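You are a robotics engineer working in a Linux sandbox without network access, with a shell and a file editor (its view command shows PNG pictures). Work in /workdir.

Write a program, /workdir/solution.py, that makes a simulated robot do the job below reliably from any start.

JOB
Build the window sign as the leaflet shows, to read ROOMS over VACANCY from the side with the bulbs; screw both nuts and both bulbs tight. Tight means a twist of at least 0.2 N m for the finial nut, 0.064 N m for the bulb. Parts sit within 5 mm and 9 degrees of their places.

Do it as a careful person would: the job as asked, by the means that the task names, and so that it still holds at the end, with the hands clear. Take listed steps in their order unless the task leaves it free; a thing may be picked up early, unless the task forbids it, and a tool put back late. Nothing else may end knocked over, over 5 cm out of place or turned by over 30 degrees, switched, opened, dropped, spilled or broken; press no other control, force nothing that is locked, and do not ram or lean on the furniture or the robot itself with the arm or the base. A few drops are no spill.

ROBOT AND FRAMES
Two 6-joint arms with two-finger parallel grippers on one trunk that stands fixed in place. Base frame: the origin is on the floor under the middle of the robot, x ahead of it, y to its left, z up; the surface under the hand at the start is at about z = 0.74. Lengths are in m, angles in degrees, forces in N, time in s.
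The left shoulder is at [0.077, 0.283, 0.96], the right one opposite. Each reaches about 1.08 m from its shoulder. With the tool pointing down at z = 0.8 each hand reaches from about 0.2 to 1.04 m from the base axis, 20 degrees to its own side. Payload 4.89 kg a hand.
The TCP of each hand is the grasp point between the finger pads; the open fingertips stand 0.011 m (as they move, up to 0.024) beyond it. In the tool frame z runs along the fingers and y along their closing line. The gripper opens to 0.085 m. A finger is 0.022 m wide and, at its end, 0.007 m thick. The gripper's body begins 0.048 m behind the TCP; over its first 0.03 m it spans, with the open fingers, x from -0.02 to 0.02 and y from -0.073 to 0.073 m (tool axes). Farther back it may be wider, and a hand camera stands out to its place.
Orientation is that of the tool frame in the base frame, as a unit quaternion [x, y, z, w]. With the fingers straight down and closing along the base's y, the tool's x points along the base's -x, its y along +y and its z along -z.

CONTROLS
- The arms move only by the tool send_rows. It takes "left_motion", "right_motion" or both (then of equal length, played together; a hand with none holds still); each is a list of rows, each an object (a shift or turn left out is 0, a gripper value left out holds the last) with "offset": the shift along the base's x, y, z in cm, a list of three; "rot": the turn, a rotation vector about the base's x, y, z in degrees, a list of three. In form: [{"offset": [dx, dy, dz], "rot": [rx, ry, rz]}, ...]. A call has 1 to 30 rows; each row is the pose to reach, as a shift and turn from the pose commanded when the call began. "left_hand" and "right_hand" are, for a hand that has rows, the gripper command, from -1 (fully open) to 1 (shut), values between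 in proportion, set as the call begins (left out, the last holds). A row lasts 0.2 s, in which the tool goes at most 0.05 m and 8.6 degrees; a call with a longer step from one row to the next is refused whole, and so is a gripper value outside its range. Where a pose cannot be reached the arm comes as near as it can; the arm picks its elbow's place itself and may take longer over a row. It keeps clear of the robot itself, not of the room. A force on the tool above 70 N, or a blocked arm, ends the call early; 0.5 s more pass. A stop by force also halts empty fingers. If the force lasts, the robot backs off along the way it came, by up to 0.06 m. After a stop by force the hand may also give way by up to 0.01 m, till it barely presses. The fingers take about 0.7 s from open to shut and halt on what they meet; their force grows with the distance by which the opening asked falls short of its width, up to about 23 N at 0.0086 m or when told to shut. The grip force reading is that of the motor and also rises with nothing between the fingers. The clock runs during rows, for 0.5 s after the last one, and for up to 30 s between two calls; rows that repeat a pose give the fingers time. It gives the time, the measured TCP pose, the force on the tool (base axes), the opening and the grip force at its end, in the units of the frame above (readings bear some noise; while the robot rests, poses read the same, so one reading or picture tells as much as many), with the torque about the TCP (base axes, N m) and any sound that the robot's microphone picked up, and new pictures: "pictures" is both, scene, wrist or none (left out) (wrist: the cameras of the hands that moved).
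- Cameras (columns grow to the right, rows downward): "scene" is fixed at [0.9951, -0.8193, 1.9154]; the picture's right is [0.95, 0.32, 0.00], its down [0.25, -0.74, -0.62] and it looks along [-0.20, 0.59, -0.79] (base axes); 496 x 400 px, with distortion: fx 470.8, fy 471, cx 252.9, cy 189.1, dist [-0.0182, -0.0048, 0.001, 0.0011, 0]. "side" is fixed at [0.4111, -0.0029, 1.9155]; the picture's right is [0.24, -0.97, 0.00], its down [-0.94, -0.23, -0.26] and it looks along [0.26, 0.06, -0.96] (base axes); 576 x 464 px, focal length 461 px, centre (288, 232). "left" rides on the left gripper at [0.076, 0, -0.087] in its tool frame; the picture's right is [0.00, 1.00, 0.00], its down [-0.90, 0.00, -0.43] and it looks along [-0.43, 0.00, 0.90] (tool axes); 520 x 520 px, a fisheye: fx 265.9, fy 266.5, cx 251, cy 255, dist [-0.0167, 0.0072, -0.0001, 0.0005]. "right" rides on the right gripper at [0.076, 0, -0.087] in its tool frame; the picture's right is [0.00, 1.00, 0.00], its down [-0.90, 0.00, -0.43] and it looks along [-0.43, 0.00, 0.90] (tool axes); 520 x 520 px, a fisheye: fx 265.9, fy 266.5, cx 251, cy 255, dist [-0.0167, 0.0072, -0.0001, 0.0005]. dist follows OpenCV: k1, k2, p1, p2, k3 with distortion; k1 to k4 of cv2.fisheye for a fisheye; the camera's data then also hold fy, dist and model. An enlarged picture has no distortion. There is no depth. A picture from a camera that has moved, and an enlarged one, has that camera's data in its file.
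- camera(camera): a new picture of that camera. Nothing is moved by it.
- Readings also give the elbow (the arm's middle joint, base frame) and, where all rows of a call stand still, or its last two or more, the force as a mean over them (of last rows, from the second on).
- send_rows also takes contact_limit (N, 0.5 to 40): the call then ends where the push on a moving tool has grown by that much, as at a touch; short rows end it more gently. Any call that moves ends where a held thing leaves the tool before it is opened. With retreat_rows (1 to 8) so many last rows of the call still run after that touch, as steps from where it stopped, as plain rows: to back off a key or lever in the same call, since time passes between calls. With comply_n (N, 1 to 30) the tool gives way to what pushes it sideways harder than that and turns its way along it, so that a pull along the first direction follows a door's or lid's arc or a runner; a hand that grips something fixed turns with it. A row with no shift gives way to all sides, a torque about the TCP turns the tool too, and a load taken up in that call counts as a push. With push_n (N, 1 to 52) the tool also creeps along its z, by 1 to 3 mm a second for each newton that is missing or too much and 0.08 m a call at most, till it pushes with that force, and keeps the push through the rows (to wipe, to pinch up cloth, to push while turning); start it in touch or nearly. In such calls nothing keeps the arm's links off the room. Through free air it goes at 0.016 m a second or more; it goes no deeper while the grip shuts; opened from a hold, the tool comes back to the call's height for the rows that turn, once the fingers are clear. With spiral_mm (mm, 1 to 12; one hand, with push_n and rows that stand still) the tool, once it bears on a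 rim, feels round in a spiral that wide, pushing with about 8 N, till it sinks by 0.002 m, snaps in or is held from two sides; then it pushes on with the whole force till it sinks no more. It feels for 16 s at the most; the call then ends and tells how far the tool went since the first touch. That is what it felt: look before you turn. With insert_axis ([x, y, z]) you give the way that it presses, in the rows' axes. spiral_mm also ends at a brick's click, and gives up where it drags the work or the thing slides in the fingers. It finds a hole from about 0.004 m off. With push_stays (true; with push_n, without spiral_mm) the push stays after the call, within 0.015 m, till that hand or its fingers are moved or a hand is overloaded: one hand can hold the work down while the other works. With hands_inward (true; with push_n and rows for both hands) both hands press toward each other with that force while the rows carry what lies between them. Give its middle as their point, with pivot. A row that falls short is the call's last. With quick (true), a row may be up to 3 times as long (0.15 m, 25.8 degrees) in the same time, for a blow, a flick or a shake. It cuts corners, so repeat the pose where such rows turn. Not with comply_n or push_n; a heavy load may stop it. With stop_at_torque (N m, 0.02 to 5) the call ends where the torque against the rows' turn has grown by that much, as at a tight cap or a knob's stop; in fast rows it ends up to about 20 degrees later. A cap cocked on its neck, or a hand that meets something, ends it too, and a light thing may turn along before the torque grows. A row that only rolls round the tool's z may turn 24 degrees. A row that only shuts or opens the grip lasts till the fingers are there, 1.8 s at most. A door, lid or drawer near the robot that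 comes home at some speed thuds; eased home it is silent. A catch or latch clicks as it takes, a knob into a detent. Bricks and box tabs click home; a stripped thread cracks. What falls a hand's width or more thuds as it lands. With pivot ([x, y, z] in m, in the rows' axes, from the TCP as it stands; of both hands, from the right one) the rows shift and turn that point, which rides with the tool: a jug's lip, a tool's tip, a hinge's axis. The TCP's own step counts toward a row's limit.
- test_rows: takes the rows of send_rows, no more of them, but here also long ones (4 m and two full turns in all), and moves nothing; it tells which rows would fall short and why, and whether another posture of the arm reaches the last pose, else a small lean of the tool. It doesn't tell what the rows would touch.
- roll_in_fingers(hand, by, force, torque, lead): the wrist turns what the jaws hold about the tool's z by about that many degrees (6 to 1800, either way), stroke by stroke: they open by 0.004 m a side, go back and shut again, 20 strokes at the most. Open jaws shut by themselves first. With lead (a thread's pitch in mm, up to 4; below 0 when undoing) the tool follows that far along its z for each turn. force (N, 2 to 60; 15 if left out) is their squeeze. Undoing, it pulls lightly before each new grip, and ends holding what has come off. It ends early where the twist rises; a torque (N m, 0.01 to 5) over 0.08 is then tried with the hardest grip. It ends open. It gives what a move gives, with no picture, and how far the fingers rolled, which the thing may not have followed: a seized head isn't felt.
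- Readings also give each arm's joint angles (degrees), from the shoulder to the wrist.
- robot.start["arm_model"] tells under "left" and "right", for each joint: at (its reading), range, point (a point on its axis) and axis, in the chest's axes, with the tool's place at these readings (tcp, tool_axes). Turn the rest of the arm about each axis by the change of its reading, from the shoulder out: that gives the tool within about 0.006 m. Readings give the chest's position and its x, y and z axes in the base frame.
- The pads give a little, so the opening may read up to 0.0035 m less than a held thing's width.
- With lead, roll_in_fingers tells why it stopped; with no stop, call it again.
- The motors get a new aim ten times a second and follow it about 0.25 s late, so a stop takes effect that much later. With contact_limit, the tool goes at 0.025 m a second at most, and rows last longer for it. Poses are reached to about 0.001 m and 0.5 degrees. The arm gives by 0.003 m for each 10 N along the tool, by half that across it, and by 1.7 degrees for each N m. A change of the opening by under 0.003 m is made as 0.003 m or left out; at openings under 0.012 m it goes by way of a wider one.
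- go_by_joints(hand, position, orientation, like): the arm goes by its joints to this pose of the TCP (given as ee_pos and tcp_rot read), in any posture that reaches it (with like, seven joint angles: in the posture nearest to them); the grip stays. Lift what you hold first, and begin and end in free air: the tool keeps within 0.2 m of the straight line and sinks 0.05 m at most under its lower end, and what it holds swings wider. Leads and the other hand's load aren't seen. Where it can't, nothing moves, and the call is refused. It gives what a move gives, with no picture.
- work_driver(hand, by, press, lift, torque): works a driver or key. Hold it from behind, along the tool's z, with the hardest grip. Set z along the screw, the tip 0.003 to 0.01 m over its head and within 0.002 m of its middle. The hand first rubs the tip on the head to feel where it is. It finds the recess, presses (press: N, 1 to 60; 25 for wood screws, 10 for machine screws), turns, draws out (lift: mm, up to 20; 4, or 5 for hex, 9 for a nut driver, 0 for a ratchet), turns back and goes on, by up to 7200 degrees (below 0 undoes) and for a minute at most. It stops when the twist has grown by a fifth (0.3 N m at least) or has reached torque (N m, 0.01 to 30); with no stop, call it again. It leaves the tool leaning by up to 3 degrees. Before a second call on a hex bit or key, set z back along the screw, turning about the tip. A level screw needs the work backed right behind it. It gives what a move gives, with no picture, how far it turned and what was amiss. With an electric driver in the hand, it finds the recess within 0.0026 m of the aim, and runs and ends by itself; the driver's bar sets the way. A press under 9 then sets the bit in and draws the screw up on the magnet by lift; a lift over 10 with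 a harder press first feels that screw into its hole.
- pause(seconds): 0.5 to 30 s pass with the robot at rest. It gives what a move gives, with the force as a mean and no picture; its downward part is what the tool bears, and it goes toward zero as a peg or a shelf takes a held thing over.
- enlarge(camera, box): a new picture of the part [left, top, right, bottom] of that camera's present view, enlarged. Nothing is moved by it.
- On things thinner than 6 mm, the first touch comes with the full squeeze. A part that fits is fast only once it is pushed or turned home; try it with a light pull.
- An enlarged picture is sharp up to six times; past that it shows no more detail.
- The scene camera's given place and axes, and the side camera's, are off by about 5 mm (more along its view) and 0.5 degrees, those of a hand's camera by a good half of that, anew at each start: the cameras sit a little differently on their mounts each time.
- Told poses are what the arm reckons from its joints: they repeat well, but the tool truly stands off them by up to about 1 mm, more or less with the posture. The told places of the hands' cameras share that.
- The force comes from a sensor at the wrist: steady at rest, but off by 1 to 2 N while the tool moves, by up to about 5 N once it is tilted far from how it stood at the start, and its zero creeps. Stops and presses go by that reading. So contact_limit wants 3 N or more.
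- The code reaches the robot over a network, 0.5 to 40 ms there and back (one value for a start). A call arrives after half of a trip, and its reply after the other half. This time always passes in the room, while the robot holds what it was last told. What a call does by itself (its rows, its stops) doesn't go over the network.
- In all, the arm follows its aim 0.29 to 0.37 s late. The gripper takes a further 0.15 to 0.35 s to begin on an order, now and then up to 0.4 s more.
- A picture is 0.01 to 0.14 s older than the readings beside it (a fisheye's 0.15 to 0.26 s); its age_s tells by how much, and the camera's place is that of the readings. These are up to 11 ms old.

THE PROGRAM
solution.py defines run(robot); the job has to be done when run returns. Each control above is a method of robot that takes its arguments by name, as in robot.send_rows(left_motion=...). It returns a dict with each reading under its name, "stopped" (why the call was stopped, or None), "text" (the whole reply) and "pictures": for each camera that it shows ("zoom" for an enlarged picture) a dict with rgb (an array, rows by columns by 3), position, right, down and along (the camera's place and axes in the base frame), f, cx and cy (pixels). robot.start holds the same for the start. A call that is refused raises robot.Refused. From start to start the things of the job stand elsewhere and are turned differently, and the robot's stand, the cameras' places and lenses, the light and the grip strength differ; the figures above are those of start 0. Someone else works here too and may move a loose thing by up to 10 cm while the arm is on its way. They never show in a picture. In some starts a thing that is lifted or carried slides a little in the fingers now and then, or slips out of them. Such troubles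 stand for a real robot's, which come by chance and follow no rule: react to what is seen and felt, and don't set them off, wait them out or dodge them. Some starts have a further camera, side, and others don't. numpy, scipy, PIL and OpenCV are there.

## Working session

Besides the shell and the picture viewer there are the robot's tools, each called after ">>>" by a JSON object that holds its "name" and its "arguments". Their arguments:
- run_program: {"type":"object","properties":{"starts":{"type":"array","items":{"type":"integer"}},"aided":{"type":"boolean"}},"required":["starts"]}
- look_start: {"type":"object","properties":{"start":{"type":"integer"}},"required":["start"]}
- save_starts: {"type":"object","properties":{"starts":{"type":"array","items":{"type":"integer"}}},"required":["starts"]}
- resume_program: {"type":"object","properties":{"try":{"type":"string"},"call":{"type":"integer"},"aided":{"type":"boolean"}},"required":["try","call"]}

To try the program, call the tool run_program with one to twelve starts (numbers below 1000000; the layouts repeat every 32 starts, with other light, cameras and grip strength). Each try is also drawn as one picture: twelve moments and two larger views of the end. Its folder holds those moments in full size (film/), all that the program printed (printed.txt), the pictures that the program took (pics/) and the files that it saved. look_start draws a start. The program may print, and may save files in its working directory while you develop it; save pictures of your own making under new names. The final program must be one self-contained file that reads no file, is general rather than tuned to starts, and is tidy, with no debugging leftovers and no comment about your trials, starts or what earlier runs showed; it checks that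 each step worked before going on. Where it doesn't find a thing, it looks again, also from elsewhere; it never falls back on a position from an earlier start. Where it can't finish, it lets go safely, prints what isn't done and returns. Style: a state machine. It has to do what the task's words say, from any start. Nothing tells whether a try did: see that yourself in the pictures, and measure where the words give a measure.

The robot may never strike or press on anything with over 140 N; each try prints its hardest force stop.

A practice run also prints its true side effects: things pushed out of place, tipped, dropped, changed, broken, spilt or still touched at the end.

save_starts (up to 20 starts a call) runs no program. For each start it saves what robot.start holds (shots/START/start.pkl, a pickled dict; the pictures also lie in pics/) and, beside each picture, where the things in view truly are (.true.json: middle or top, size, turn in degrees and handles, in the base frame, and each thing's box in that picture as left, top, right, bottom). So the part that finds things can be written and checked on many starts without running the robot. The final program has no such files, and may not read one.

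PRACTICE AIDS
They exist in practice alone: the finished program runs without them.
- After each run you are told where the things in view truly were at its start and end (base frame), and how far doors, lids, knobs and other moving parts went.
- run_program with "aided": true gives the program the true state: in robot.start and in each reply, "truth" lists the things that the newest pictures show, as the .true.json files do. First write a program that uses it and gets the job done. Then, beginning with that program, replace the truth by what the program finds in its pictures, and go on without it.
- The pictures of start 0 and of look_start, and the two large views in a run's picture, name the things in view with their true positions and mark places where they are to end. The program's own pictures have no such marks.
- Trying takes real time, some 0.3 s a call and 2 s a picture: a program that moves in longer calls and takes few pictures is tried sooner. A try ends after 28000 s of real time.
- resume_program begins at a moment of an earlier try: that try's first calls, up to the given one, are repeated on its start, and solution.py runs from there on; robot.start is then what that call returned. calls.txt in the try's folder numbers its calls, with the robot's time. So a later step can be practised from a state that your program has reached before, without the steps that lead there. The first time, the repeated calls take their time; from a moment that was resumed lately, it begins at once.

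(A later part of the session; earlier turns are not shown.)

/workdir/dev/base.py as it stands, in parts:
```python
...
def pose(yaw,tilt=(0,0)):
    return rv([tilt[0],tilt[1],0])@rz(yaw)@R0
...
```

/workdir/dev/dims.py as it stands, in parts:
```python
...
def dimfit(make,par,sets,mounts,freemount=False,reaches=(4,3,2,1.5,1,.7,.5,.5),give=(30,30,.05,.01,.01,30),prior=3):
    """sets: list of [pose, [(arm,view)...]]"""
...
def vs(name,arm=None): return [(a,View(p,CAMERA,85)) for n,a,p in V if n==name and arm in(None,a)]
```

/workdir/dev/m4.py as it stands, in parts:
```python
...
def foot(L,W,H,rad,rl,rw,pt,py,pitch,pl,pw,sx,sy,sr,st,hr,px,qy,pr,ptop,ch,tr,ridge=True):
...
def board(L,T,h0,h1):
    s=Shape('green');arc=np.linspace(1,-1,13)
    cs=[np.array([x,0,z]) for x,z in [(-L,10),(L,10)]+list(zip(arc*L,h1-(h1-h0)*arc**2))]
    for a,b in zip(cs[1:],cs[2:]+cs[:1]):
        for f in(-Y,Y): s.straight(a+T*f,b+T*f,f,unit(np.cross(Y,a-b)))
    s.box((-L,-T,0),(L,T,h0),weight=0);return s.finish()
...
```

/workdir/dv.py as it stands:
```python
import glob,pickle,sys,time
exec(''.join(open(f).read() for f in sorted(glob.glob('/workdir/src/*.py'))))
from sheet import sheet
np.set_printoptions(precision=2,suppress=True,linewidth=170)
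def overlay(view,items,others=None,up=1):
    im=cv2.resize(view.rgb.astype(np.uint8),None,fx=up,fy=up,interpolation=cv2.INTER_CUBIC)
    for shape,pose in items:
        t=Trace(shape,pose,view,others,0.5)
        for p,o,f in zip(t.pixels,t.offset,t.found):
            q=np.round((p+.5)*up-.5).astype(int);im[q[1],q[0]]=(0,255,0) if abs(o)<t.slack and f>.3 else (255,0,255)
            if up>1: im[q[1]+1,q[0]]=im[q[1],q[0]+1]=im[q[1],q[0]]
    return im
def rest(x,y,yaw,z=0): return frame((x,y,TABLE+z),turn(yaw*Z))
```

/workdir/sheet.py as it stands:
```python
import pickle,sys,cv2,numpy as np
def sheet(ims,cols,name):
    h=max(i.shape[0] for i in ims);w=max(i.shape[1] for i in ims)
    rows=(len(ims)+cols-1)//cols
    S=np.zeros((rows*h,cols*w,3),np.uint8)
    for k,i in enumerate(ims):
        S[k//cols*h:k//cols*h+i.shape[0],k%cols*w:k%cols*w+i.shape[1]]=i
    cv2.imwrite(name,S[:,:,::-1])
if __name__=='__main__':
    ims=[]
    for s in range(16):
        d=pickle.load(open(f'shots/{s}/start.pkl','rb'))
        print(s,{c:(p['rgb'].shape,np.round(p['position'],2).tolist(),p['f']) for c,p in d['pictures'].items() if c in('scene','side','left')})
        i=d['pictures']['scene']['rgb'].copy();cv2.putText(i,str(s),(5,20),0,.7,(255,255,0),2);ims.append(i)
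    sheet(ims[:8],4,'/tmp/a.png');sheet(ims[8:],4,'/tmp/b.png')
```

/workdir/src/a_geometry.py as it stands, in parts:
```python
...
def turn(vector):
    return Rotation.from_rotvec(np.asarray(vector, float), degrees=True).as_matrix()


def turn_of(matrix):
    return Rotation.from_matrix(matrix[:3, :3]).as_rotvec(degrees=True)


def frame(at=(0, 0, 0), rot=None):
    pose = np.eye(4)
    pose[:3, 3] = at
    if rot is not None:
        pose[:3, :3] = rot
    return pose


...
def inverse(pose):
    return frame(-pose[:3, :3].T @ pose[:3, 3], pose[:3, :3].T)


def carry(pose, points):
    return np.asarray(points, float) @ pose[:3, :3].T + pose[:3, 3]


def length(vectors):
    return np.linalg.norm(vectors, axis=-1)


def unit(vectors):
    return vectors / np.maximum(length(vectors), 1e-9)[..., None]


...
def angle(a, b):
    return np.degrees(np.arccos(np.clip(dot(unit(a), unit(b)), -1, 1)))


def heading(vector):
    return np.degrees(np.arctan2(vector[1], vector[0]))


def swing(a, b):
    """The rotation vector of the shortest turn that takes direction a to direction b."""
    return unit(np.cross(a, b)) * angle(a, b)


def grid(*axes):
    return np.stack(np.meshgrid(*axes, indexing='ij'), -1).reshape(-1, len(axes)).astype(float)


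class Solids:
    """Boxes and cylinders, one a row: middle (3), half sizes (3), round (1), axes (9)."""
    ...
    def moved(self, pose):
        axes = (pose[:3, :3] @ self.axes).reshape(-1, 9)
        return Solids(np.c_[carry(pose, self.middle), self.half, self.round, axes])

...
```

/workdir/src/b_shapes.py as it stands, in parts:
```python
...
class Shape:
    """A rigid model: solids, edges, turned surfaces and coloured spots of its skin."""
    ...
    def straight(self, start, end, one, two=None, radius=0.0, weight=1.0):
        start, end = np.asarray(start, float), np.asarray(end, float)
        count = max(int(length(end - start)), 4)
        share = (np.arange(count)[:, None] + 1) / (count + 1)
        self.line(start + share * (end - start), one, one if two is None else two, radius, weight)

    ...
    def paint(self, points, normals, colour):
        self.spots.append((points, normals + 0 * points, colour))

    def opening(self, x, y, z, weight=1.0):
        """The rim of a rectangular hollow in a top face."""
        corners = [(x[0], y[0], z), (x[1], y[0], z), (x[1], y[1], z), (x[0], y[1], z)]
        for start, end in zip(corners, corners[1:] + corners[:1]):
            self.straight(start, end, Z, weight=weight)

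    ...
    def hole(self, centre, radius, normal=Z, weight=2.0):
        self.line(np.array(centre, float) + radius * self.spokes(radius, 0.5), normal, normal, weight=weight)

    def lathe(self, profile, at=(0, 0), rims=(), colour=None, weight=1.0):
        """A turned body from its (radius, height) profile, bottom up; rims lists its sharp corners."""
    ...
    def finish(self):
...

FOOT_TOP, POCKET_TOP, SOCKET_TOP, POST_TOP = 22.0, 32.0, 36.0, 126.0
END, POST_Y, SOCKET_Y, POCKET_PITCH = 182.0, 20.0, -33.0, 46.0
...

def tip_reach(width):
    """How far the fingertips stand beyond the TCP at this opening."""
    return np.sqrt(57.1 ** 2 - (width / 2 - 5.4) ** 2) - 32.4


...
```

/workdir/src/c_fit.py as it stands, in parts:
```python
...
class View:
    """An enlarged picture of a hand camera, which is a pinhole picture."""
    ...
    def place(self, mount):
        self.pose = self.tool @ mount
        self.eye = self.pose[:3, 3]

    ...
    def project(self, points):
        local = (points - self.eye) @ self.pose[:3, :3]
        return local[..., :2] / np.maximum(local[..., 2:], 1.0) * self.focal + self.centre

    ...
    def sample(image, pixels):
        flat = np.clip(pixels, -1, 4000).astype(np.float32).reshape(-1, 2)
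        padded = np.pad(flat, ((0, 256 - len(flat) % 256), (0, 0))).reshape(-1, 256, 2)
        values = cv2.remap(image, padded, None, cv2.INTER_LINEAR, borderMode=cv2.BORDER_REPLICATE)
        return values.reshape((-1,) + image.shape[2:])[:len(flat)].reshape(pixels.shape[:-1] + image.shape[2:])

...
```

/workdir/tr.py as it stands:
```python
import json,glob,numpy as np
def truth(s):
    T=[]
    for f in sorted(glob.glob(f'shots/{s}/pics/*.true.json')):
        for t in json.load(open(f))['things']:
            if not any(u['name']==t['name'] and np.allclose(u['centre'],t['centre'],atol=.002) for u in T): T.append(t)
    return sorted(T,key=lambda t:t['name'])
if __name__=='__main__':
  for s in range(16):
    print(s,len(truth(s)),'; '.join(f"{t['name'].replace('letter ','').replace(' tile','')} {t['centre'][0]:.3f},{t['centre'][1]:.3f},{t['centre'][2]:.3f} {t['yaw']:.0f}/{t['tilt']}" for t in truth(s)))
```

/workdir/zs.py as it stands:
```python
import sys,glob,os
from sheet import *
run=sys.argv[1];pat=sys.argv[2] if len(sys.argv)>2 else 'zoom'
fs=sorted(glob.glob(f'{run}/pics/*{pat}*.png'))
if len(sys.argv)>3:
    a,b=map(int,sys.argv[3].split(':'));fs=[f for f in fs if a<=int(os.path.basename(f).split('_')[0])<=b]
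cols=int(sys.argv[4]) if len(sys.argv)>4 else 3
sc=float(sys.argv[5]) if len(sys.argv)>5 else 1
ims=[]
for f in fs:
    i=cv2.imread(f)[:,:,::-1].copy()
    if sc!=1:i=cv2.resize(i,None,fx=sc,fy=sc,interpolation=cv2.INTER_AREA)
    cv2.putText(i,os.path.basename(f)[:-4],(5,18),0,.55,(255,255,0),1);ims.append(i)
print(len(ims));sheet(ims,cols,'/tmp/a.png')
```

View /tmp/a.png

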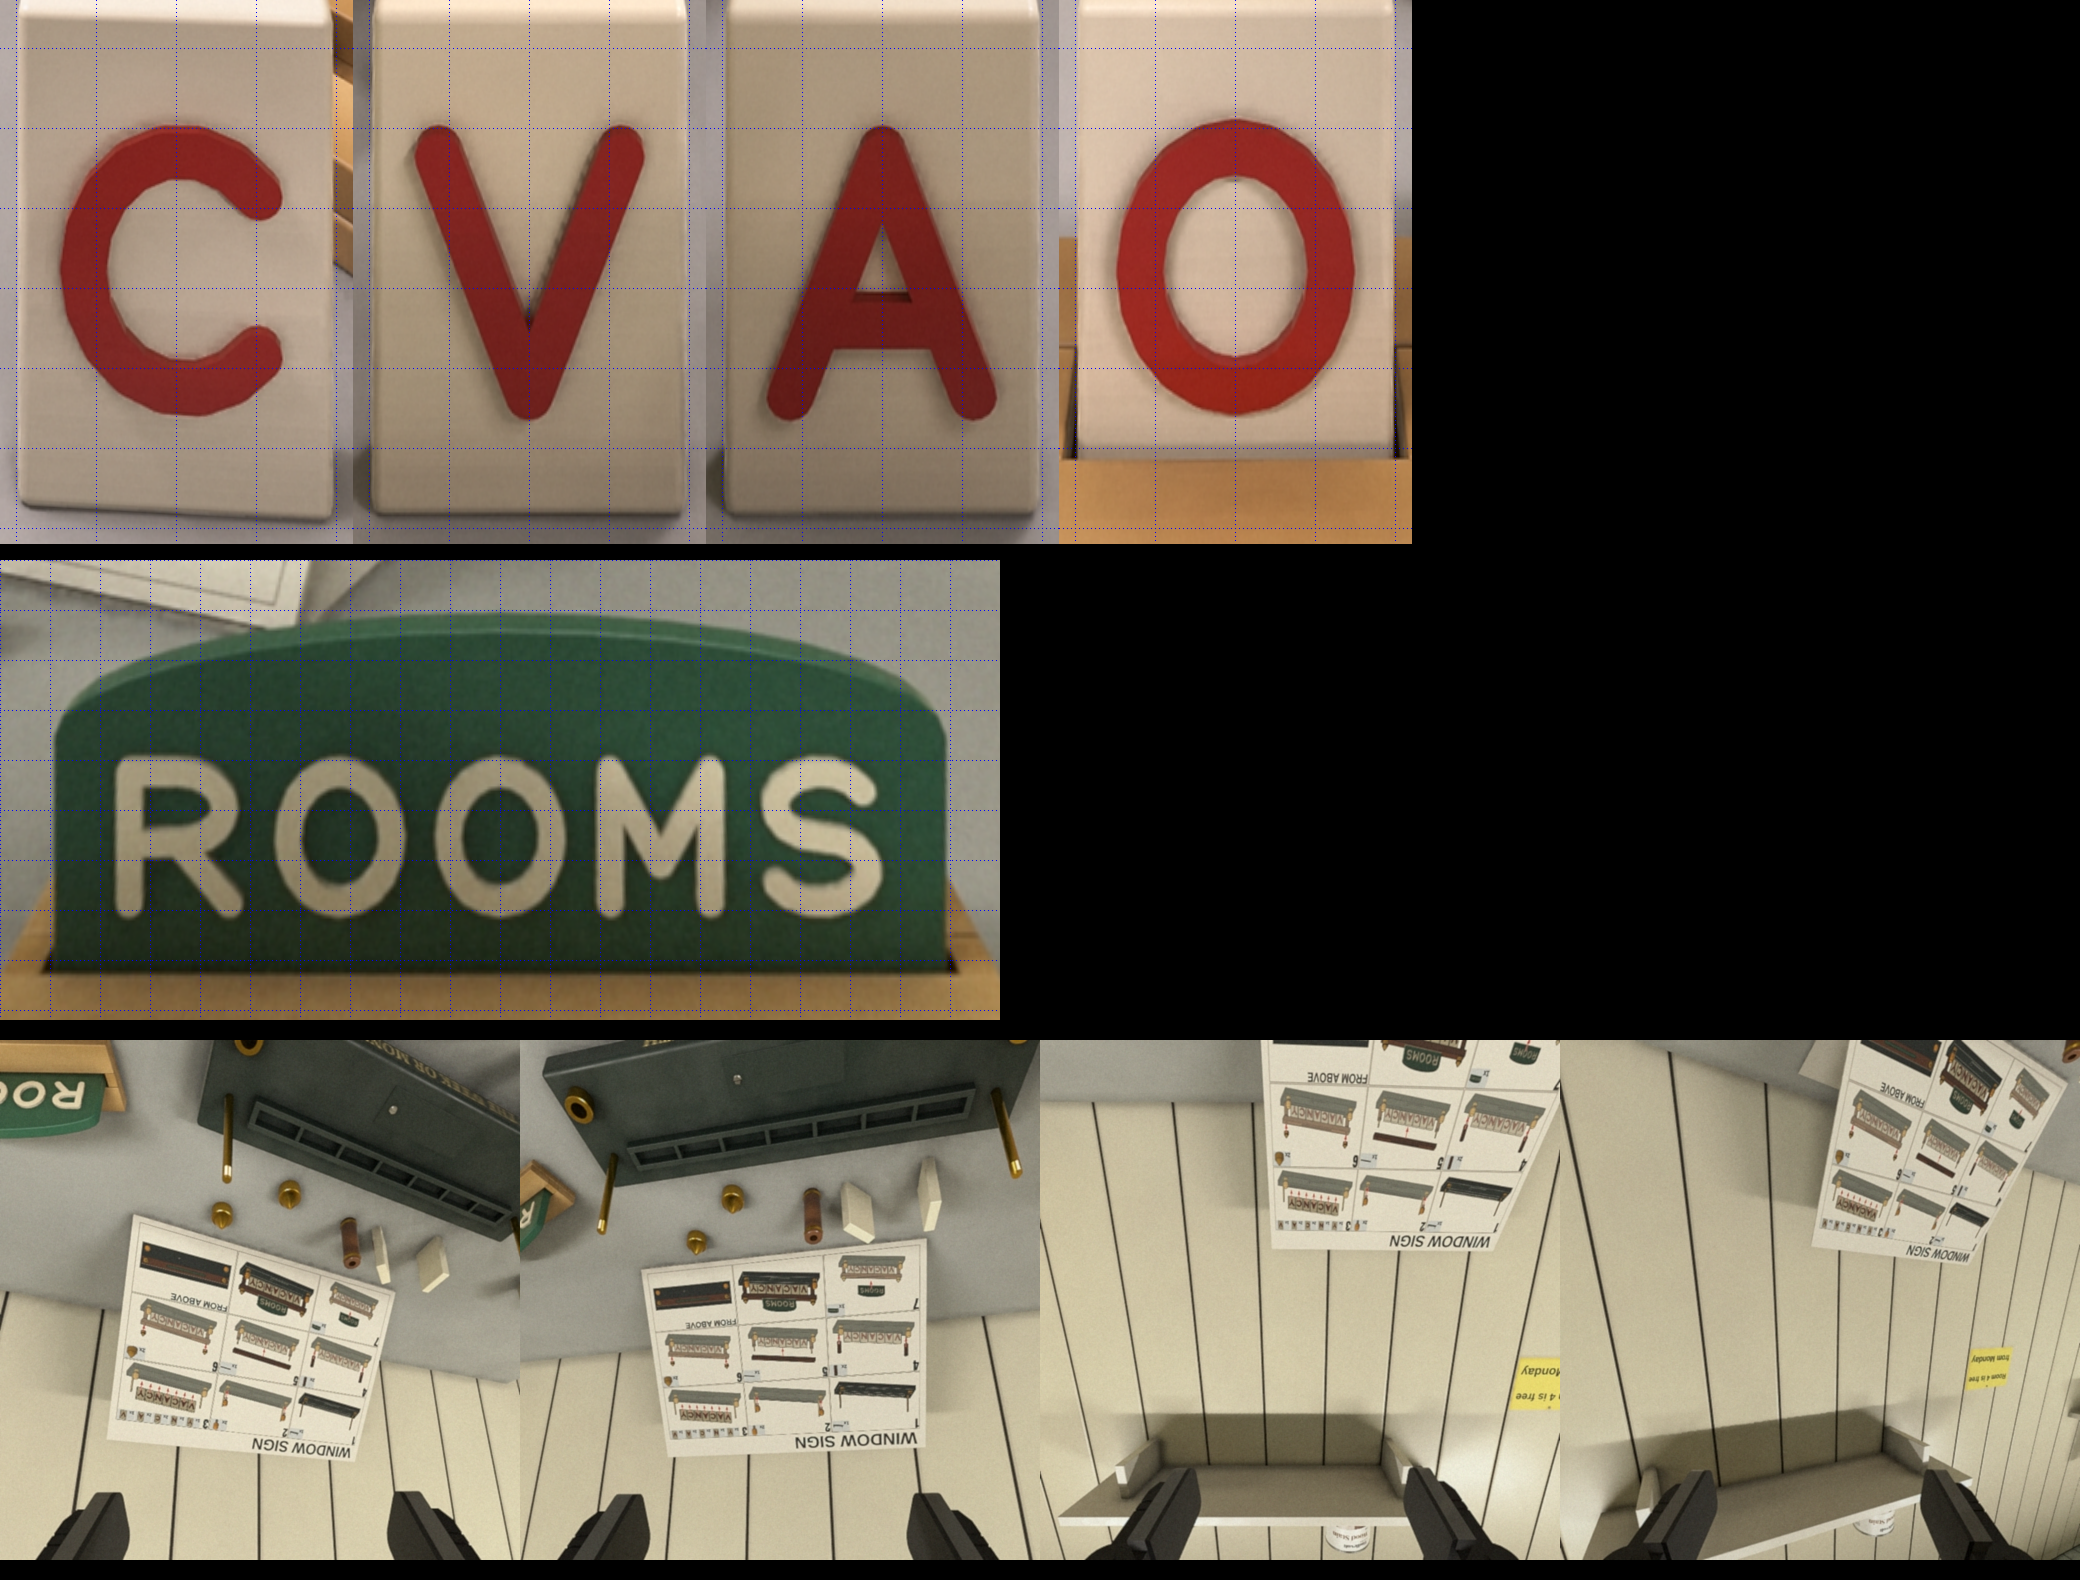

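```bash
cd /workdir; cat > dev/m6.py <<'E'
exec(open('dev/dims.py').read())
M=pickle.load(open('/tmp/M.pkl','rb'))
L=[v for n in('leaflet','shelf') for a,v in vs(n)]
for v in L:v.place(M['right'])
def tri(obs):
    A=np.zeros((3,3));b=np.zeros(3)
    for k,(u,w) in obs:
        v=L[k];d=unit(v.pose[:3,:3]@np.r_[(np.array([u-520*k,w-1040])-v.centre)/v.focal,1]);Q=np.eye(3)-np.outer(d,d);A+=Q;b+=Q@v.eye
    return np.linalg.solve(A,b)
print(tri([(0,(133,1215)),(1,(641,1270))]),tri([(0,(396,1293)),(1,(927,1239))]),tri([(0,(107,1438)),(1,(667,1456)),(2,(1272,1249)),(3,(1811,1246))]),tri([(0,(355,1461)),(1,(926,1447)),(2,(1495,1250)),(3,(1970,1264))]))
print('shelf',tri([(2,(1165,1467)),(3,(1668,1480))]),tri([(2,(1383,1465)),(3,(1883,1452))]),tri([(2,(1120,1467)),(3,(1640,1503))]),tri([(2,(1403,1467)),(3,(1926,1447))]))
v=L[2]
for p in [(1100,1103),(1250,1102)]:
    d=v.pose[:3,:3]@np.r_[(np.array([p[0]-1040,p[1]-1040])-v.centre)/v.focal,1];print('wall',v.eye+d*(740-v.eye[2])/d[2])
def leaf(w,h,lean,m,top,bot):
    s=Shape('paper');up=np.array([0,np.sin(np.radians(lean)),np.cos(np.radians(lean))]);n=np.cross(X,up)
    for x in(-w,w): s.straight(x*X,x*X+h*up,n)
    for t in(0,h): s.straight(-w*X+t*up,w*X+t*up,n)
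    s.box((-1,50,0),(1,51,1),weight=0);return s.finish()
a=tri([(0,(133,1215)),(1,(641,1270))]);b=tri([(0,(396,1293)),(1,(927,1239))]);c=(a+b)/2
sets=[[rest(c[0],c[1],heading(a-b)),[('right',v) for v in L]]]
d=tri([(0,(107,1438)),(1,(667,1456)),(2,(1272,1249)),(3,(1811,1246))])-a
S=dimfit(leaf,dict(w=length(a-b)/2,h=length(d),lean=angle(d,Z),m=0,top=0,bot=0),sets,M,reaches=(8,6,5,4,3,2,2))
up=unit(d);xs=np.arange(-200,200,.5);ts=np.arange(340,-10,-.5);pose=sets[0][0]
lean=float(sys.argv[1]) if len(sys.argv)>1 else angle(d,Z);up=np.array([0,np.sin(np.radians(lean)),np.cos(np.radians(lean))])
P=xs[None,:,None]*X+ts[:,None,None]*up
cv2.imwrite('/tmp/a.png',np.hstack([v.sample(v.rgb,v.project(carry(pose,P))) for v in L[:2]])[:,:,::-1])
E
python3 dev/m6.py
```

```text
[ 969.17 -250.89  745.69] [983.23 168.47 748.39] [1115.62 -256.11 1005.01] [1130.77  162.98 1004.82]
shelf [1193.72 -548.91 1468.23] [1226.51   17.47 1504.06] [1074.62 -584.74 1423.71] [1051.6     6.12 1418.19]
wall [1211.37 -581.71  740.  ]
wall [1208.26 -297.96  740.  ]
{'w': 210.43, 'h': 295.06, 'lean': 28.44, 'm': 0.0, 'top': 0.0, 'bot': 0.0}
  pose [981.59 -41.   740.03] [ -0.    -0.   -92.33]
  agree [0.76, 0.76, 0.73, 0.62]
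  off rms [0.08 0.09 0.14] 0.20725169545827868[ WARN:0@0.810] global loadsave.cpp:1063 imwrite_ Unsupported depth image for selected encoder is fallbacked to CV_8U.
```

View /tmp/a.png

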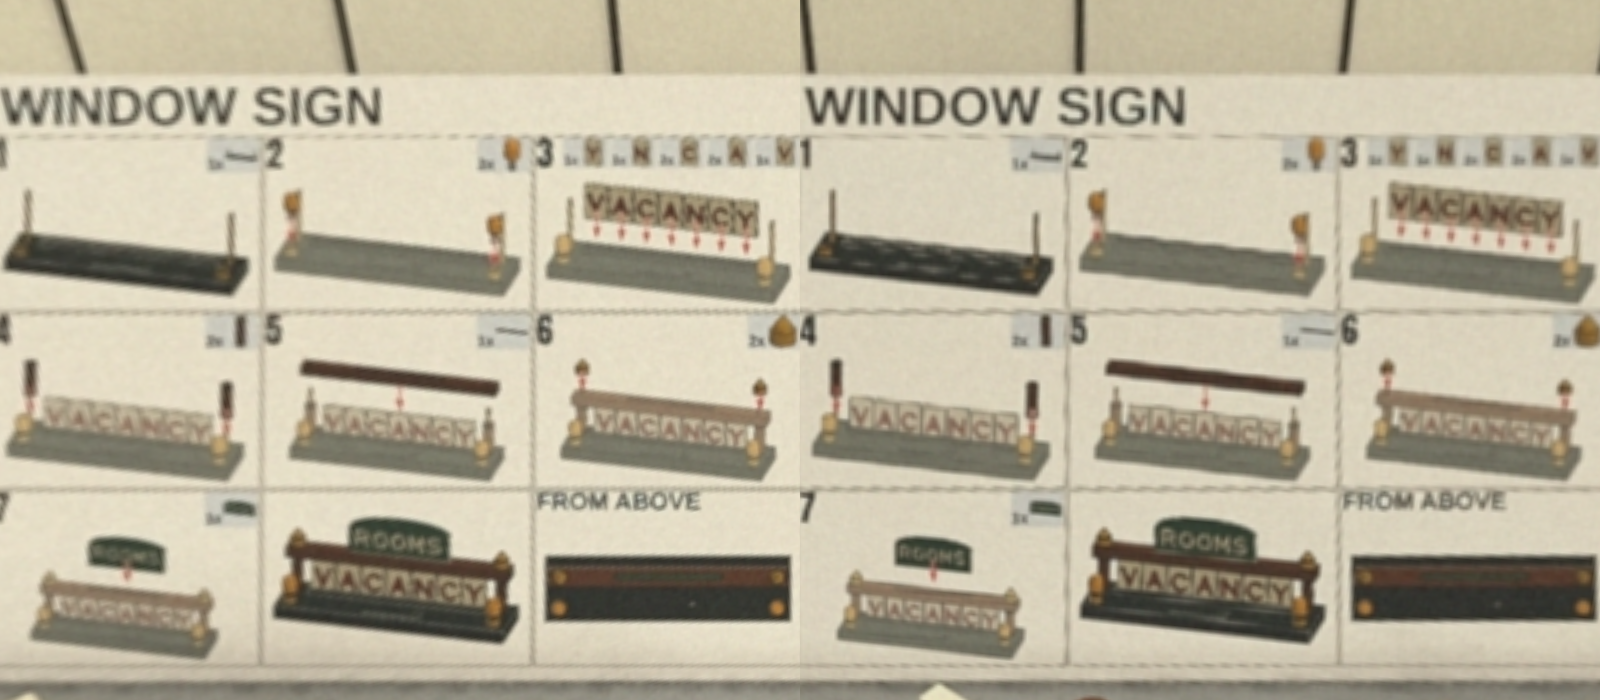

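```bash
cd /workdir; python3 - <<'E'
s=open('src/b_shapes.py').read()
a=s.index("FOOT_TOP, POCKET_TOP");b=s.index("def tip_reach")
s=s[:a]+'''FOOT_TOP, POCKET_TOP, SOCKET_TOP, POST_TOP = 28.0, 37.3, 42.0, 126.0
END, POST_Y, SOCKET_Y, POCKET_PITCH = 182.0, 20.0, -32.0, 45.0
TILE_HEIGHT, PILLAR_HEIGHT, RAIL_HEIGHT = 64.0, 66.0, 20.0


def foot_shape():
    shape = Shape('dark')
    shape.box((-204.8, -54.8, 0.8), (204.8, 54.8, FOOT_TOP), radius=4.0, weight=0.4)
    shape.box((-160.9, POST_Y - 11.9, FOOT_TOP - 5), (160.9, POST_Y + 11.9, POCKET_TOP), weight=0.3)
    for x in POCKET_PITCH * np.arange(-3, 4):
        shape.opening((x - 20.6, x + 20.6), (POST_Y - 6.6, POST_Y + 6.6), POCKET_TOP, 0.5)
    for x in (-END, END):
        shape.lathe([(10.9, FOOT_TOP), (10.9, SOCKET_TOP - 0.6), (10.3, SOCKET_TOP)], (x, SOCKET_Y), (1,), 'brass')
        shape.hole((x, SOCKET_Y, SOCKET_TOP), 6.45)
        shape.lathe([(3.9, FOOT_TOP), (3.9, POST_TOP - 1.5), (2.95, POST_TOP)], (x, POST_Y), (1, 2), 'brass')
    return shape.finish()


def tile_shape():
    shape = Shape('cream')
    shape.box((-20, -6, 0), (20, 6, TILE_HEIGHT), radius=1.5)
    return shape.finish()


def bulb_shape():
    shape = Shape('orange')
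    shape.lathe([(5.8, 0), (5.8, 14.8)], rims=(0,), colour='steel', weight=0.4)
    shape.lathe([(6.4, 14.8), (12.5, 21.4), (12.5, 39.4), (10.4, 45.4), (4, 49.4)], rims=(1, 3, 4))
    return shape.finish()


def nut_shape():
    shape = Shape('brass')
    shape.lathe([(13.45, 0), (13.45, 13.8), (12.65, 14.7), (10.05, 14.7), (8.7, 20), (1.9, 28.6)], rims=(0, 1, 3, 5))
    return shape.finish()


def pillar_shape():
    shape = Shape('brown')
    shape.lathe([(10.4, 0), (10.4, PILLAR_HEIGHT)], rims=(0, 1))
    shape.hole((0, 0, PILLAR_HEIGHT), 4.6)
    shape.hole((0, 0, 0), 4.6, -Z)
    return shape.finish()


def rail_shape():
    shape = Shape('brown')
    shape.box((-199.9, -16, 0), (199.9, 16, RAIL_HEIGHT))
    shape.opening((-90.7, 90.7), (-4.6, 4.6), RAIL_HEIGHT)
    for x in (-END, END):
        shape.hole((x, 0, RAIL_HEIGHT), 4.8)
        shape.hole((x, 0, 0), 4.8, -Z)
    return shape.finish()


def board_shape():
    shape = Shape('green')
    arc = np.linspace(0, np.pi, 17)
    corners = [(-89.3, 0), (89.3, 0)] + list(zip(89.3 * np.cos(arc), 54 + 21.7 * np.sin(arc)))
    corners = [np.array([x, 0, z]) for x, z in corners]
    for start, end in zip(corners, corners[1:] + corners[:1]):
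        for face in (-Y, Y):
            shape.straight(start + 4 * face, end + 4 * face, face, unit(np.cross(Y, start - end)))
    for x, height in ((89.3, 54), (70, 67), (35, 74)):
        shape.box((-x, -4, 0), (x, 4, height), weight=0)
    return shape.finish()


def block_shape(half_long, half_wide, pockets=(), holes=()):
    """A wooden holder."""
    shape = Shape('wood')
    shape.box((-half_long, -half_wide, 0), (half_long, half_wide, 16))
    for x, along, across in pockets:
        shape.opening((x - along, x + along), (-across, across), 16, 0.5)
    for x in holes:
        shape.hole((x, 0, 16), 7, weight=0.5)
    return shape.finish()


def leaflet_shape():
    """A leaning sheet on its easel, told by its darkest drawings."""
    shape = Shape('paper')
    sheet = frame((0, 0, 5), turn(-30 * X))
    corners = list(carry(sheet, [(-210, 0, 0), (210, 0, 0), (210, 0, 297), (-210, 0, 297)]))
    facing = -sheet[:3, 1]
    for start, end in zip(corners, corners[1:] + corners[:1]):
        shape.straight(start, end, facing)
    for x, z, colour in (((80, 190), (32, 52), 'dark'), ((-40, 40), (24, 32), 'dark'), ((-170, -95), (198, 204), 'dark'),
                         ((80, 190), (2, 18), 'paper'), ((80, 190), (64, 74), 'paper'), ((-160, -110), (225, 255), 'paper'),
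                         ((20, 200), (272, 290), 'paper')):
        shape.paint(carry(sheet, grid(np.arange(*x, 6.0), [0], np.arange(*z, 6.0))), facing, colour)
    shape.paint(carry(sheet, grid(np.arange(-210, 211, 15.0), [0], np.linspace(0, 297, 21))), facing, None)
    shape.paint(grid([-210, 210], np.arange(0, 200, 15.0), np.arange(0, 60, 15.0)), facing, None)
    shape.blocks = list(Solids(Solids.row((-210, 0.5, 0), (210, 120, 297))).moved(sheet).rows)
    return shape.finish()


SHAPES = {'foot': foot_shape(), 'tile': tile_shape(), 'bulb': bulb_shape(), 'nut': nut_shape(),
          'pillar': pillar_shape(), 'rail': rail_shape(), 'board': board_shape(), 'leaflet': leaflet_shape(),
          'rack': block_shape(104.5, 25, [(x, 23, 7.5) for x in (-76, -25.3, 25.3, 76)]),
          'stand': block_shape(99.7, 25, [(0, 91.9, 5.5)]), 'holder': block_shape(54.8, 20, holes=(-30, 30))}


'''+s[b:]
open('src/b_shapes.py','w').write(s)
E
cat > src/e_motion.py <<'E'
# ---------------------------------------------------------------- the arms

DOWN = np.diag([-1.0, 1.0, -1.0])
UPPER_ARM, FOREARM, WRIST_OFFSET, WRIST_LINK, TOOL_LENGTH = 425.0, 392.0, 134.0, 100.0, 242.0
OPEN = 85.0


def tool_rotation(yaw, lean=(0, 0, 0)):
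    return turn(lean) @ turn(yaw * Z) @ DOWN


def yaw_and_lean(pose):
    lean = swing(-Z, pose[:3, 2])
    return heading((turn(-lean) @ pose[:3, :3] @ DOWN)[:, 0]), lean


class Arm:
    """One arm with its gripper and camera; readings is shared by both and holds the newest reply."""

    def __init__(self, robot, name, readings):
        self.robot, self.name, self.readings = robot, name, readings
        self.side = 1 if name == 'left' else -1
        self.shoulder = 1000 * np.add(readings['chest position'], robot.start['arm_model'][name]['point'][0])
        self.lens = robot.start['pictures'][name]
        self.mount = CAMERA
        self.aim = self.pose
        self.load, self.grasp = None, None

    def reading(self, key):
        return np.array(self.readings[f'{self.name}_{key}'], float)

    @property
    def pose(self):
        return frame(1000 * self.reading('ee_pos'), Rotation.from_quat(self.reading('tcp_rot')).as_matrix())

    @property
    def width(self):
        return 1000 * float(self.reading('gripper_width'))

    def solve(self, pose):
        """The elbow's bend, the wrist's roll and the arm's joints as points; None if out of reach."""
        wrist = pose[:3, 3] - TOOL_LENGTH * pose[:3, 2] - self.shoulder
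        span = np.hypot(wrist[0], wrist[1])
        if span < 260:
            return None
        bearing = np.arctan2(wrist[1], wrist[0]) + np.arcsin(self.side * WRIST_OFFSET / span)
        out, across = np.array([np.cos(bearing), np.sin(bearing), 0]), np.array([-np.sin(bearing), np.cos(bearing), 0])
        local = np.array([out, across, Z]) @ pose[:3, :3] @ DOWN
        pitch, roll = np.arctan2(local[0, 2], local[2, 2]), np.degrees(np.arctan2(local[1, 0], local[1, 1]))
        inner = wrist - WRIST_LINK * (np.cos(pitch) * out - np.sin(pitch) * Z)
        forearm_end = inner + self.side * WRIST_OFFSET * across
        cosine = (forearm_end @ forearm_end - UPPER_ARM ** 2 - FOREARM ** 2) / (2 * UPPER_ARM * FOREARM)
        if not -0.85 < cosine < 0.98 or abs(local[1, 2]) > 0.94 or abs(pitch) > 1.5 or abs(roll) > 170:
            return None
        bend = np.arccos(cosine)
        rise = np.arctan2(forearm_end @ out, forearm_end[2]) - np.arctan2(FOREARM * np.sin(bend), UPPER_ARM + FOREARM * cosine)
        elbow = UPPER_ARM * (np.sin(rise) * out + np.cos(rise) * Z)
        return np.degrees(bend), roll, self.shoulder + np.array([wrist, inner, forearm_end, elbow])

    def straight(self, start, goal, step=40.0, sweep=8.0):
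        """Poses along a straight line, with the wrist turning the way that its joint allows."""
        (yaw, lean), (goal_yaw, goal_lean) = yaw_and_lean(start), yaw_and_lean(goal)
        change = (goal_yaw - yaw + 180) % 360 - 180
        ends = self.solve(start), self.solve(goal)
        if None not in ends:
            bearings = [heading(joints[2] - self.shoulder) + roll for _, roll, joints in ends]
            change += 360 * round((bearings[1] - bearings[0] - change) / 360)
        way = goal[:3, 3] - start[:3, 3]
        count = int(max(length(way) / step, (abs(change) + length(goal_lean - lean)) / sweep)) + 1
        return [frame(start[:3, 3] + way * share, tool_rotation(yaw + change * share, lean + (goal_lean - lean) * share))
                for share in np.arange(1, count + 1) / count]

    def call(self, control, **arguments):
        reply = getattr(self.robot, control)(**arguments)
        self.readings.update(reply)
        return reply

    def follow(self, poses, width=None, **options):
        """Send the poses as rows; gives the reason if the arm was stopped on the way."""
        if width is not None:
            options[f'{self.name}_hand'] = float(np.clip(1 - 2 * width / OPEN, -1, 1))
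        for first in range(0, len(poses), 20):
            part = poses[first:first + 20]
            options[f'{self.name}_motion'] = [{'offset': ((pose[:3, 3] - self.aim[:3, 3]) / 10).tolist(),
                                               'rot': turn_of(pose @ inverse(self.aim)).tolist()} for pose in part]
            stopped = self.call('send_rows', **options)['stopped']
            self.aim = part[-1]
            if stopped or 'push_n' in options or length(self.aim[:3, 3] - self.pose[:3, 3]) > 3:
                self.aim = self.pose
            if stopped:
                return stopped
        return None

    def move(self, goal, step=40.0, rest=0, **options):
        return self.follow(self.straight(self.aim, goal, step) + [goal] * rest, **options)

    def grip(self, width, rows=5):
        return self.follow([self.aim] * rows, width)

    def look(self, points, margin=6.0):
        """An enlarged picture that holds the points with a margin round them."""
        camera = self.pose @ self.mount
        local = carry(inverse(camera), np.reshape(points, (-1, 3)))
        off_axis = np.radians(np.minimum(angle(local, Z), 42))
        pixels = unit(local[:, :2]) * off_axis[:, None] * self.lens['f'] + (self.lens['cx'], self.lens['cy'])
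        low, high = pixels.min(0), pixels.max(0)
        half = np.clip((high - low).max() / 2 + margin * self.lens['f'] / length(local).mean(), 43, 170)
        size = np.array(self.lens['rgb'].shape[1::-1])
        centre = np.clip((low + high) / 2, half + 40, size - half - 40)
        box = [int(edge) for edge in np.r_[centre - half, centre + half]]
        return View(self.robot.enlarge(camera=self.name, box=box)['pictures']['zoom'], self.mount, self.width)

    def watching(self, point, distance, yaw, slant, lead=12.0):
        """The tool pose whose camera sees the point from a distance, slanted off the vertical toward a heading."""
        rotation = turn(yaw * Z) @ turn((CAMERA_LEAN - lead - slant) * Y) @ DOWN
        sight = turn(yaw * Z) @ turn(-slant * Y) @ -Z
        return frame(point - distance * sight - rotation @ CAMERA[:3, 3], rotation)


E
cat > dev/e5.py <<'E'
import pickle
def run(robot):
    readings=dict(robot.start);arms=[Arm(robot,n,readings) for n in('left','right')]
    out=[]
    orig=View.__init__
    def init(self,picture,mount,width):
        orig(self,picture,mount,width);self.raw=(picture,width)
    View.__init__=init
    for arm,other in (arms,arms[::-1]):
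        other.move(frame((400,560*other.side,1100),DOWN))
        for x,y,aim in ((400,450,700),(400,90,700),(740,120,760),(740,480,760)):
            eye=np.array([x,y*arm.side,1230.]);T=np.array([aim,y*arm.side*.9,TABLE]);d=T-eye
            pose=arm.watching(T,length(d),0,np.degrees(np.arctan2(d[0],-d[2])),lead=8)
            if arm.solve(pose) is None: print('noik',x,y)
            arm.move(pose,rest=2)
            for cx in (600,900):
                v=arm.look(np.array([[cx,T[1],TABLE]]),margin=230);out.append((arm.name,)+v.raw)
    pickle.dump(out,open('survey.pkl','wb'))
E
cat src/*.py dev/e5.py > solution.py; python3 -c "import solution"
```

```text
(no output)
```

>>> {"name": "run_program", "arguments": {"starts": [6,10,13,12]}}

```text
start 6: the program ran to its end; ended at 28 s after 26 calls; force stops 0; side effects: none; picture: runs/008_start6/film.png
truly, at the start (base frame, m): sign foot middle [0.839, -0.058, 0.803], turned -93.0 degrees; letter v tile middle [0.727, 0.167, 0.772], turned 22.0 degrees; letter a tile middle [0.738, 0.043, 0.772], turned 127.0 degrees; letter c tile middle [0.596, 0.342, 0.772], turned 46.0 degrees; letter a tile middle [0.719, 0.443, 0.772], turned -120.0 degrees; letter n tile middle [0.747, 0.329, 0.772], turned 129.0 degrees; letter c tile middle [0.677, 0.045, 0.772], turned -85.0 degrees; letter y tile middle [0.582, 0.459, 0.772], turned 163.0 degrees; top rail middle [0.601, -0.09, 0.75], turned -91.0 degrees; rooms board middle [0.869, -0.43, 0.786], turned -86.0 degrees; pillar middle [0.668, -0.194, 0.773], turned -41.0 degrees; pillar middle [0.581, -0.385, 0.773], turned -116.0 degrees; finial nut middle [0.708, -0.313, 0.754], turned -136.0 degrees; bulb middle [0.615, -0.523, 0.752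], turned -69.0 degrees; finial nut middle [1.041, -0.315, 0.754], turned -55.0 degrees; bulb middle [0.656, -0.38, 0.752], turned -153.0 degrees
truly, at the end (base frame, m): sign foot middle [0.839, -0.058, 0.803], turned -93.0 degrees; letter v tile middle [0.727, 0.167, 0.772], turned 22.0 degrees; letter a tile middle [0.738, 0.043, 0.772], turned 127.0 degrees; letter c tile middle [0.596, 0.342, 0.772], turned 46.0 degrees; letter a tile middle [0.719, 0.443, 0.772], turned -120.0 degrees; letter n tile middle [0.747, 0.329, 0.772], turned 129.0 degrees; letter c tile middle [0.677, 0.045, 0.772], turned -85.0 degrees; letter y tile middle [0.582, 0.459, 0.772], turned 163.0 degrees; top rail middle [0.601, -0.09, 0.75], turned -91.0 degrees; rooms board middle [0.869, -0.43, 0.786], turned -86.0 degrees; pillar middle [0.668, -0.194, 0.773], turned -41.0 degrees; pillar middle [0.581, -0.385, 0.773], turned -116.0 degrees; finial nut middle [0.708, -0.313, 0.754], turned -136.0 degrees; bulb middle [0.615, -0.523, 0.752], turned -69.0 degrees; finial nut middle [1.041, -0.315, 0.754], turned -55.0 degrees; bulb middle [0.656, -0.38, 0.752], turned -153.0 degrees
noik 740 120
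noik 740 120

start 10: the program ran to its end; ended at 26 s after 26 calls; force stops 0; side effects: none; picture: runs/008_start10/film.png
truly, at the start (base frame, m): sign foot middle [0.899, -0.121, 0.803], turned -92.0 degrees; letter v tile middle [0.941, 0.216, 0.772], turned -23.0 degrees; letter a tile middle [0.715, -0.103, 0.772], turned -51.0 degrees; letter c tile middle [0.64, 0.12, 0.772], turned 152.0 degrees; letter a tile middle [0.932, 0.16, 0.772], turned 72.0 degrees; letter n tile middle [0.812, 0.329, 0.772], turned 137.0 degrees; letter c tile middle [0.8, 0.122, 0.772], turned -151.0 degrees; letter y tile middle [0.806, 0.255, 0.772], turned -76.0 degrees; top rail middle [0.657, -0.12, 0.75], turned -89.0 degrees; rooms board middle [0.869, -0.472, 0.786], turned -97.0 degrees; pillar middle [0.695, -0.44, 0.773], turned 150.0 degrees; pillar middle [0.717, -0.181, 0.773], turned -64.0 degrees; finial nut middle [0.765, -0.465, 0.754], turned -46.0 degrees; bulb middle [0.712, -0.632, 0.752], turned 15.0 degrees; finial nut middle [1.0, -0.377, 0.754], turned -97.0 degrees; bulb middle [0.777, -0.372, 0.752], turned -31.0 degrees
truly, at the end (base frame, m): sign foot middle [0.899, -0.121, 0.803], turned -92.0 degrees; letter v tile middle [0.941, 0.216, 0.772], turned -23.0 degrees; letter a tile middle [0.715, -0.103, 0.772], turned -51.0 degrees; letter c tile middle [0.64, 0.12, 0.772], turned 152.0 degrees; letter a tile middle [0.932, 0.16, 0.772], turned 72.0 degrees; letter n tile middle [0.812, 0.329, 0.772], turned 137.0 degrees; letter c tile middle [0.8, 0.122, 0.772], turned -151.0 degrees; letter y tile middle [0.806, 0.255, 0.772], turned -76.0 degrees; top rail middle [0.657, -0.12, 0.75], turned -89.0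 degrees; rooms board middle [0.869, -0.472, 0.786], turned -97.0 degrees; pillar middle [0.695, -0.44, 0.773], turned 150.0 degrees; pillar middle [0.717, -0.181, 0.773], turned -64.0 degrees; finial nut middle [0.765, -0.465, 0.754], turned -46.0 degrees; bulb middle [0.712, -0.632, 0.752], turned 15.0 degrees; finial nut middle [1.0, -0.377, 0.754], turned -97.0 degrees; bulb middle [0.777, -0.372, 0.752], turned -31.0 degrees
noik 740 120
noik 740 120

start 13: the program ran to its end; ended at 27 s after 26 calls; force stops 0; side effects: none; picture: runs/008_start13/film.png
truly, at the start (base frame, m): sign foot middle [0.693, -0.026, 0.803], turned -89.0 degrees; letter v tile middle [0.708, 0.451, 0.772], turned 123.0 degrees; letter a tile middle [0.483, 0.214, 0.772], turned -43.0 degrees; letter c tile middle [0.649, 0.25, 0.772], turned 171.0 degrees; letter a tile middle [0.575, 0.455, 0.772], turned -14.0 degrees; letter n tile middle [0.835, 0.218, 0.772], turned 112.0 degrees; letter c tile middle [0.671, 0.296, 0.772], turned 83.0 degrees; letter y tile middle [0.497, 0.398, 0.772], turned 118.0 degrees; top rail middle [0.538, -0.025, 0.75], turned -109.0 degrees; rooms board middle [0.768, -0.385, 0.786], turned -90.0 degrees; pillar middle [0.827, -0.306, 0.773], turned 137.0 degrees; pillar middle [0.68, -0.267, 0.773], turned -160.0 degrees; finial nut middle [0.814, -0.074, 0.754], turned -38.0 degrees; bulb middle [0.699, -0.324, 0.752], turned 133.0 degrees; finial nut middle [0.624, -0.547, 0.754], turned 69.0 degrees; bulb middle [0.839, -0.375, 0.752], turned -77.0 degrees
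truly, at the end (base frame, m): sign foot middle [0.693, -0.026, 0.803], turned -89.0 degrees; letter v tile middle [0.708, 0.451, 0.772], turned 123.0 degrees; letter a tile middle [0.483, 0.214, 0.772], turned -43.0 degrees; letter c tile middle [0.649, 0.25, 0.772], turned 171.0 degrees; letter a tile middle [0.575, 0.455, 0.772], turned -14.0 degrees; letter n tile middle [0.835, 0.218, 0.772], turned 112.0 degrees; letter c tile middle [0.671, 0.296, 0.772], turned 83.0 degrees; letter y tile middle [0.497, 0.398, 0.772], turned 118.0 degrees; top rail middle [0.538, -0.025, 0.75], turned -109.0 degrees; rooms board middle [0.768, -0.385, 0.786], turned -90.0 degrees; pillar middle [0.827, -0.306, 0.773], turned 137.0 degrees; pillar middle [0.68, -0.267, 0.773], turned -160.0 degrees; finial nut middle [0.814, -0.074, 0.754], turned -38.0 degrees; bulb middle [0.699, -0.324, 0.752], turned 133.0 degrees; finial nut middle [0.624, -0.547, 0.754], turned 69.0 degrees; bulb middle [0.839, -0.375, 0.752], turned -77.0 degrees
noik 740 120
noik 740 120

start 12: the program ran to its end; ended at 26 s after 26 calls; force stops 0; side effects: none; picture: runs/008_start12/film.png
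truly, at the start (base frame, m): sign foot middle [0.797, 0.004, 0.803], turned -93.0 degrees; letter v tile middle [1.011, 0.288, 0.772], turned -14.0 degrees; letter a tile middle [0.668, 0.21, 0.772], turned 47.0 degrees; letter c tile middle [0.903, 0.457, 0.772], turned -132.0 degrees; letter a tile middle [0.756, 0.409, 0.772], turned -28.0 degrees; letter n tile middle [0.772, 0.561, 0.772], turned -59.0 degrees; letter c tile middle [0.952, 0.265, 0.772], turned -68.0 degrees; letter y tile middle [0.906, 0.17, 0.772], turned 32.0 degrees; top rail middle [0.585, 0.027, 0.75], turned -90.0 degrees; rooms board middle [0.925, -0.348, 0.786], turned -95.0 degrees; pillar middle [0.85, -0.315, 0.773], turned 146.0 degrees; pillar middle [0.9, -0.201, 0.773], turned 96.0 degrees; finial nut middle [0.694, -0.015, 0.754], turned 86.0 degrees; bulb middle [0.715, -0.284, 0.752], turned -126.0 degrees; finial nut middle [0.796, -0.321, 0.754], turned -106.0 degrees; bulb middle [0.628, -0.018, 0.752], turned -174.0 degrees
truly, at the end (base frame, m): sign foot middle [0.797, 0.004, 0.803], turned -93.0 degrees; letter v tile middle [1.011, 0.288, 0.772], turned -14.0 degrees; letter a tile middle [0.668, 0.21, 0.772], turned 47.0 degrees; letter c tile middle [0.903, 0.457, 0.772], turned -132.0 degrees; letter a tile middle [0.756, 0.409, 0.772], turned -28.0 degrees; letter n tile middle [0.772, 0.561, 0.772], turned -59.0 degrees; letter c tile middle [0.952, 0.265, 0.772], turned -68.0 degrees; letter y tile middle [0.906, 0.17, 0.772], turned 32.0 degrees; top rail middle [0.585, 0.027, 0.75], turned -90.0 degrees; rooms board middle [0.925, -0.348, 0.786], turned -95.0 degrees; pillar middle [0.85, -0.315, 0.773], turned 146.0 degrees; pillar middle [0.9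, -0.201, 0.773], turned 96.0 degrees; finial nut middle [0.694, -0.015, 0.754], turned 86.0 degrees; bulb middle [0.715, -0.284, 0.752], turned -126.0 degrees; finial nut middle [0.796, -0.321, 0.754], turned -106.0 degrees; bulb middle [0.628, -0.018, 0.752], turned -174.0 degrees
noik 740 120
noik 740 120
```

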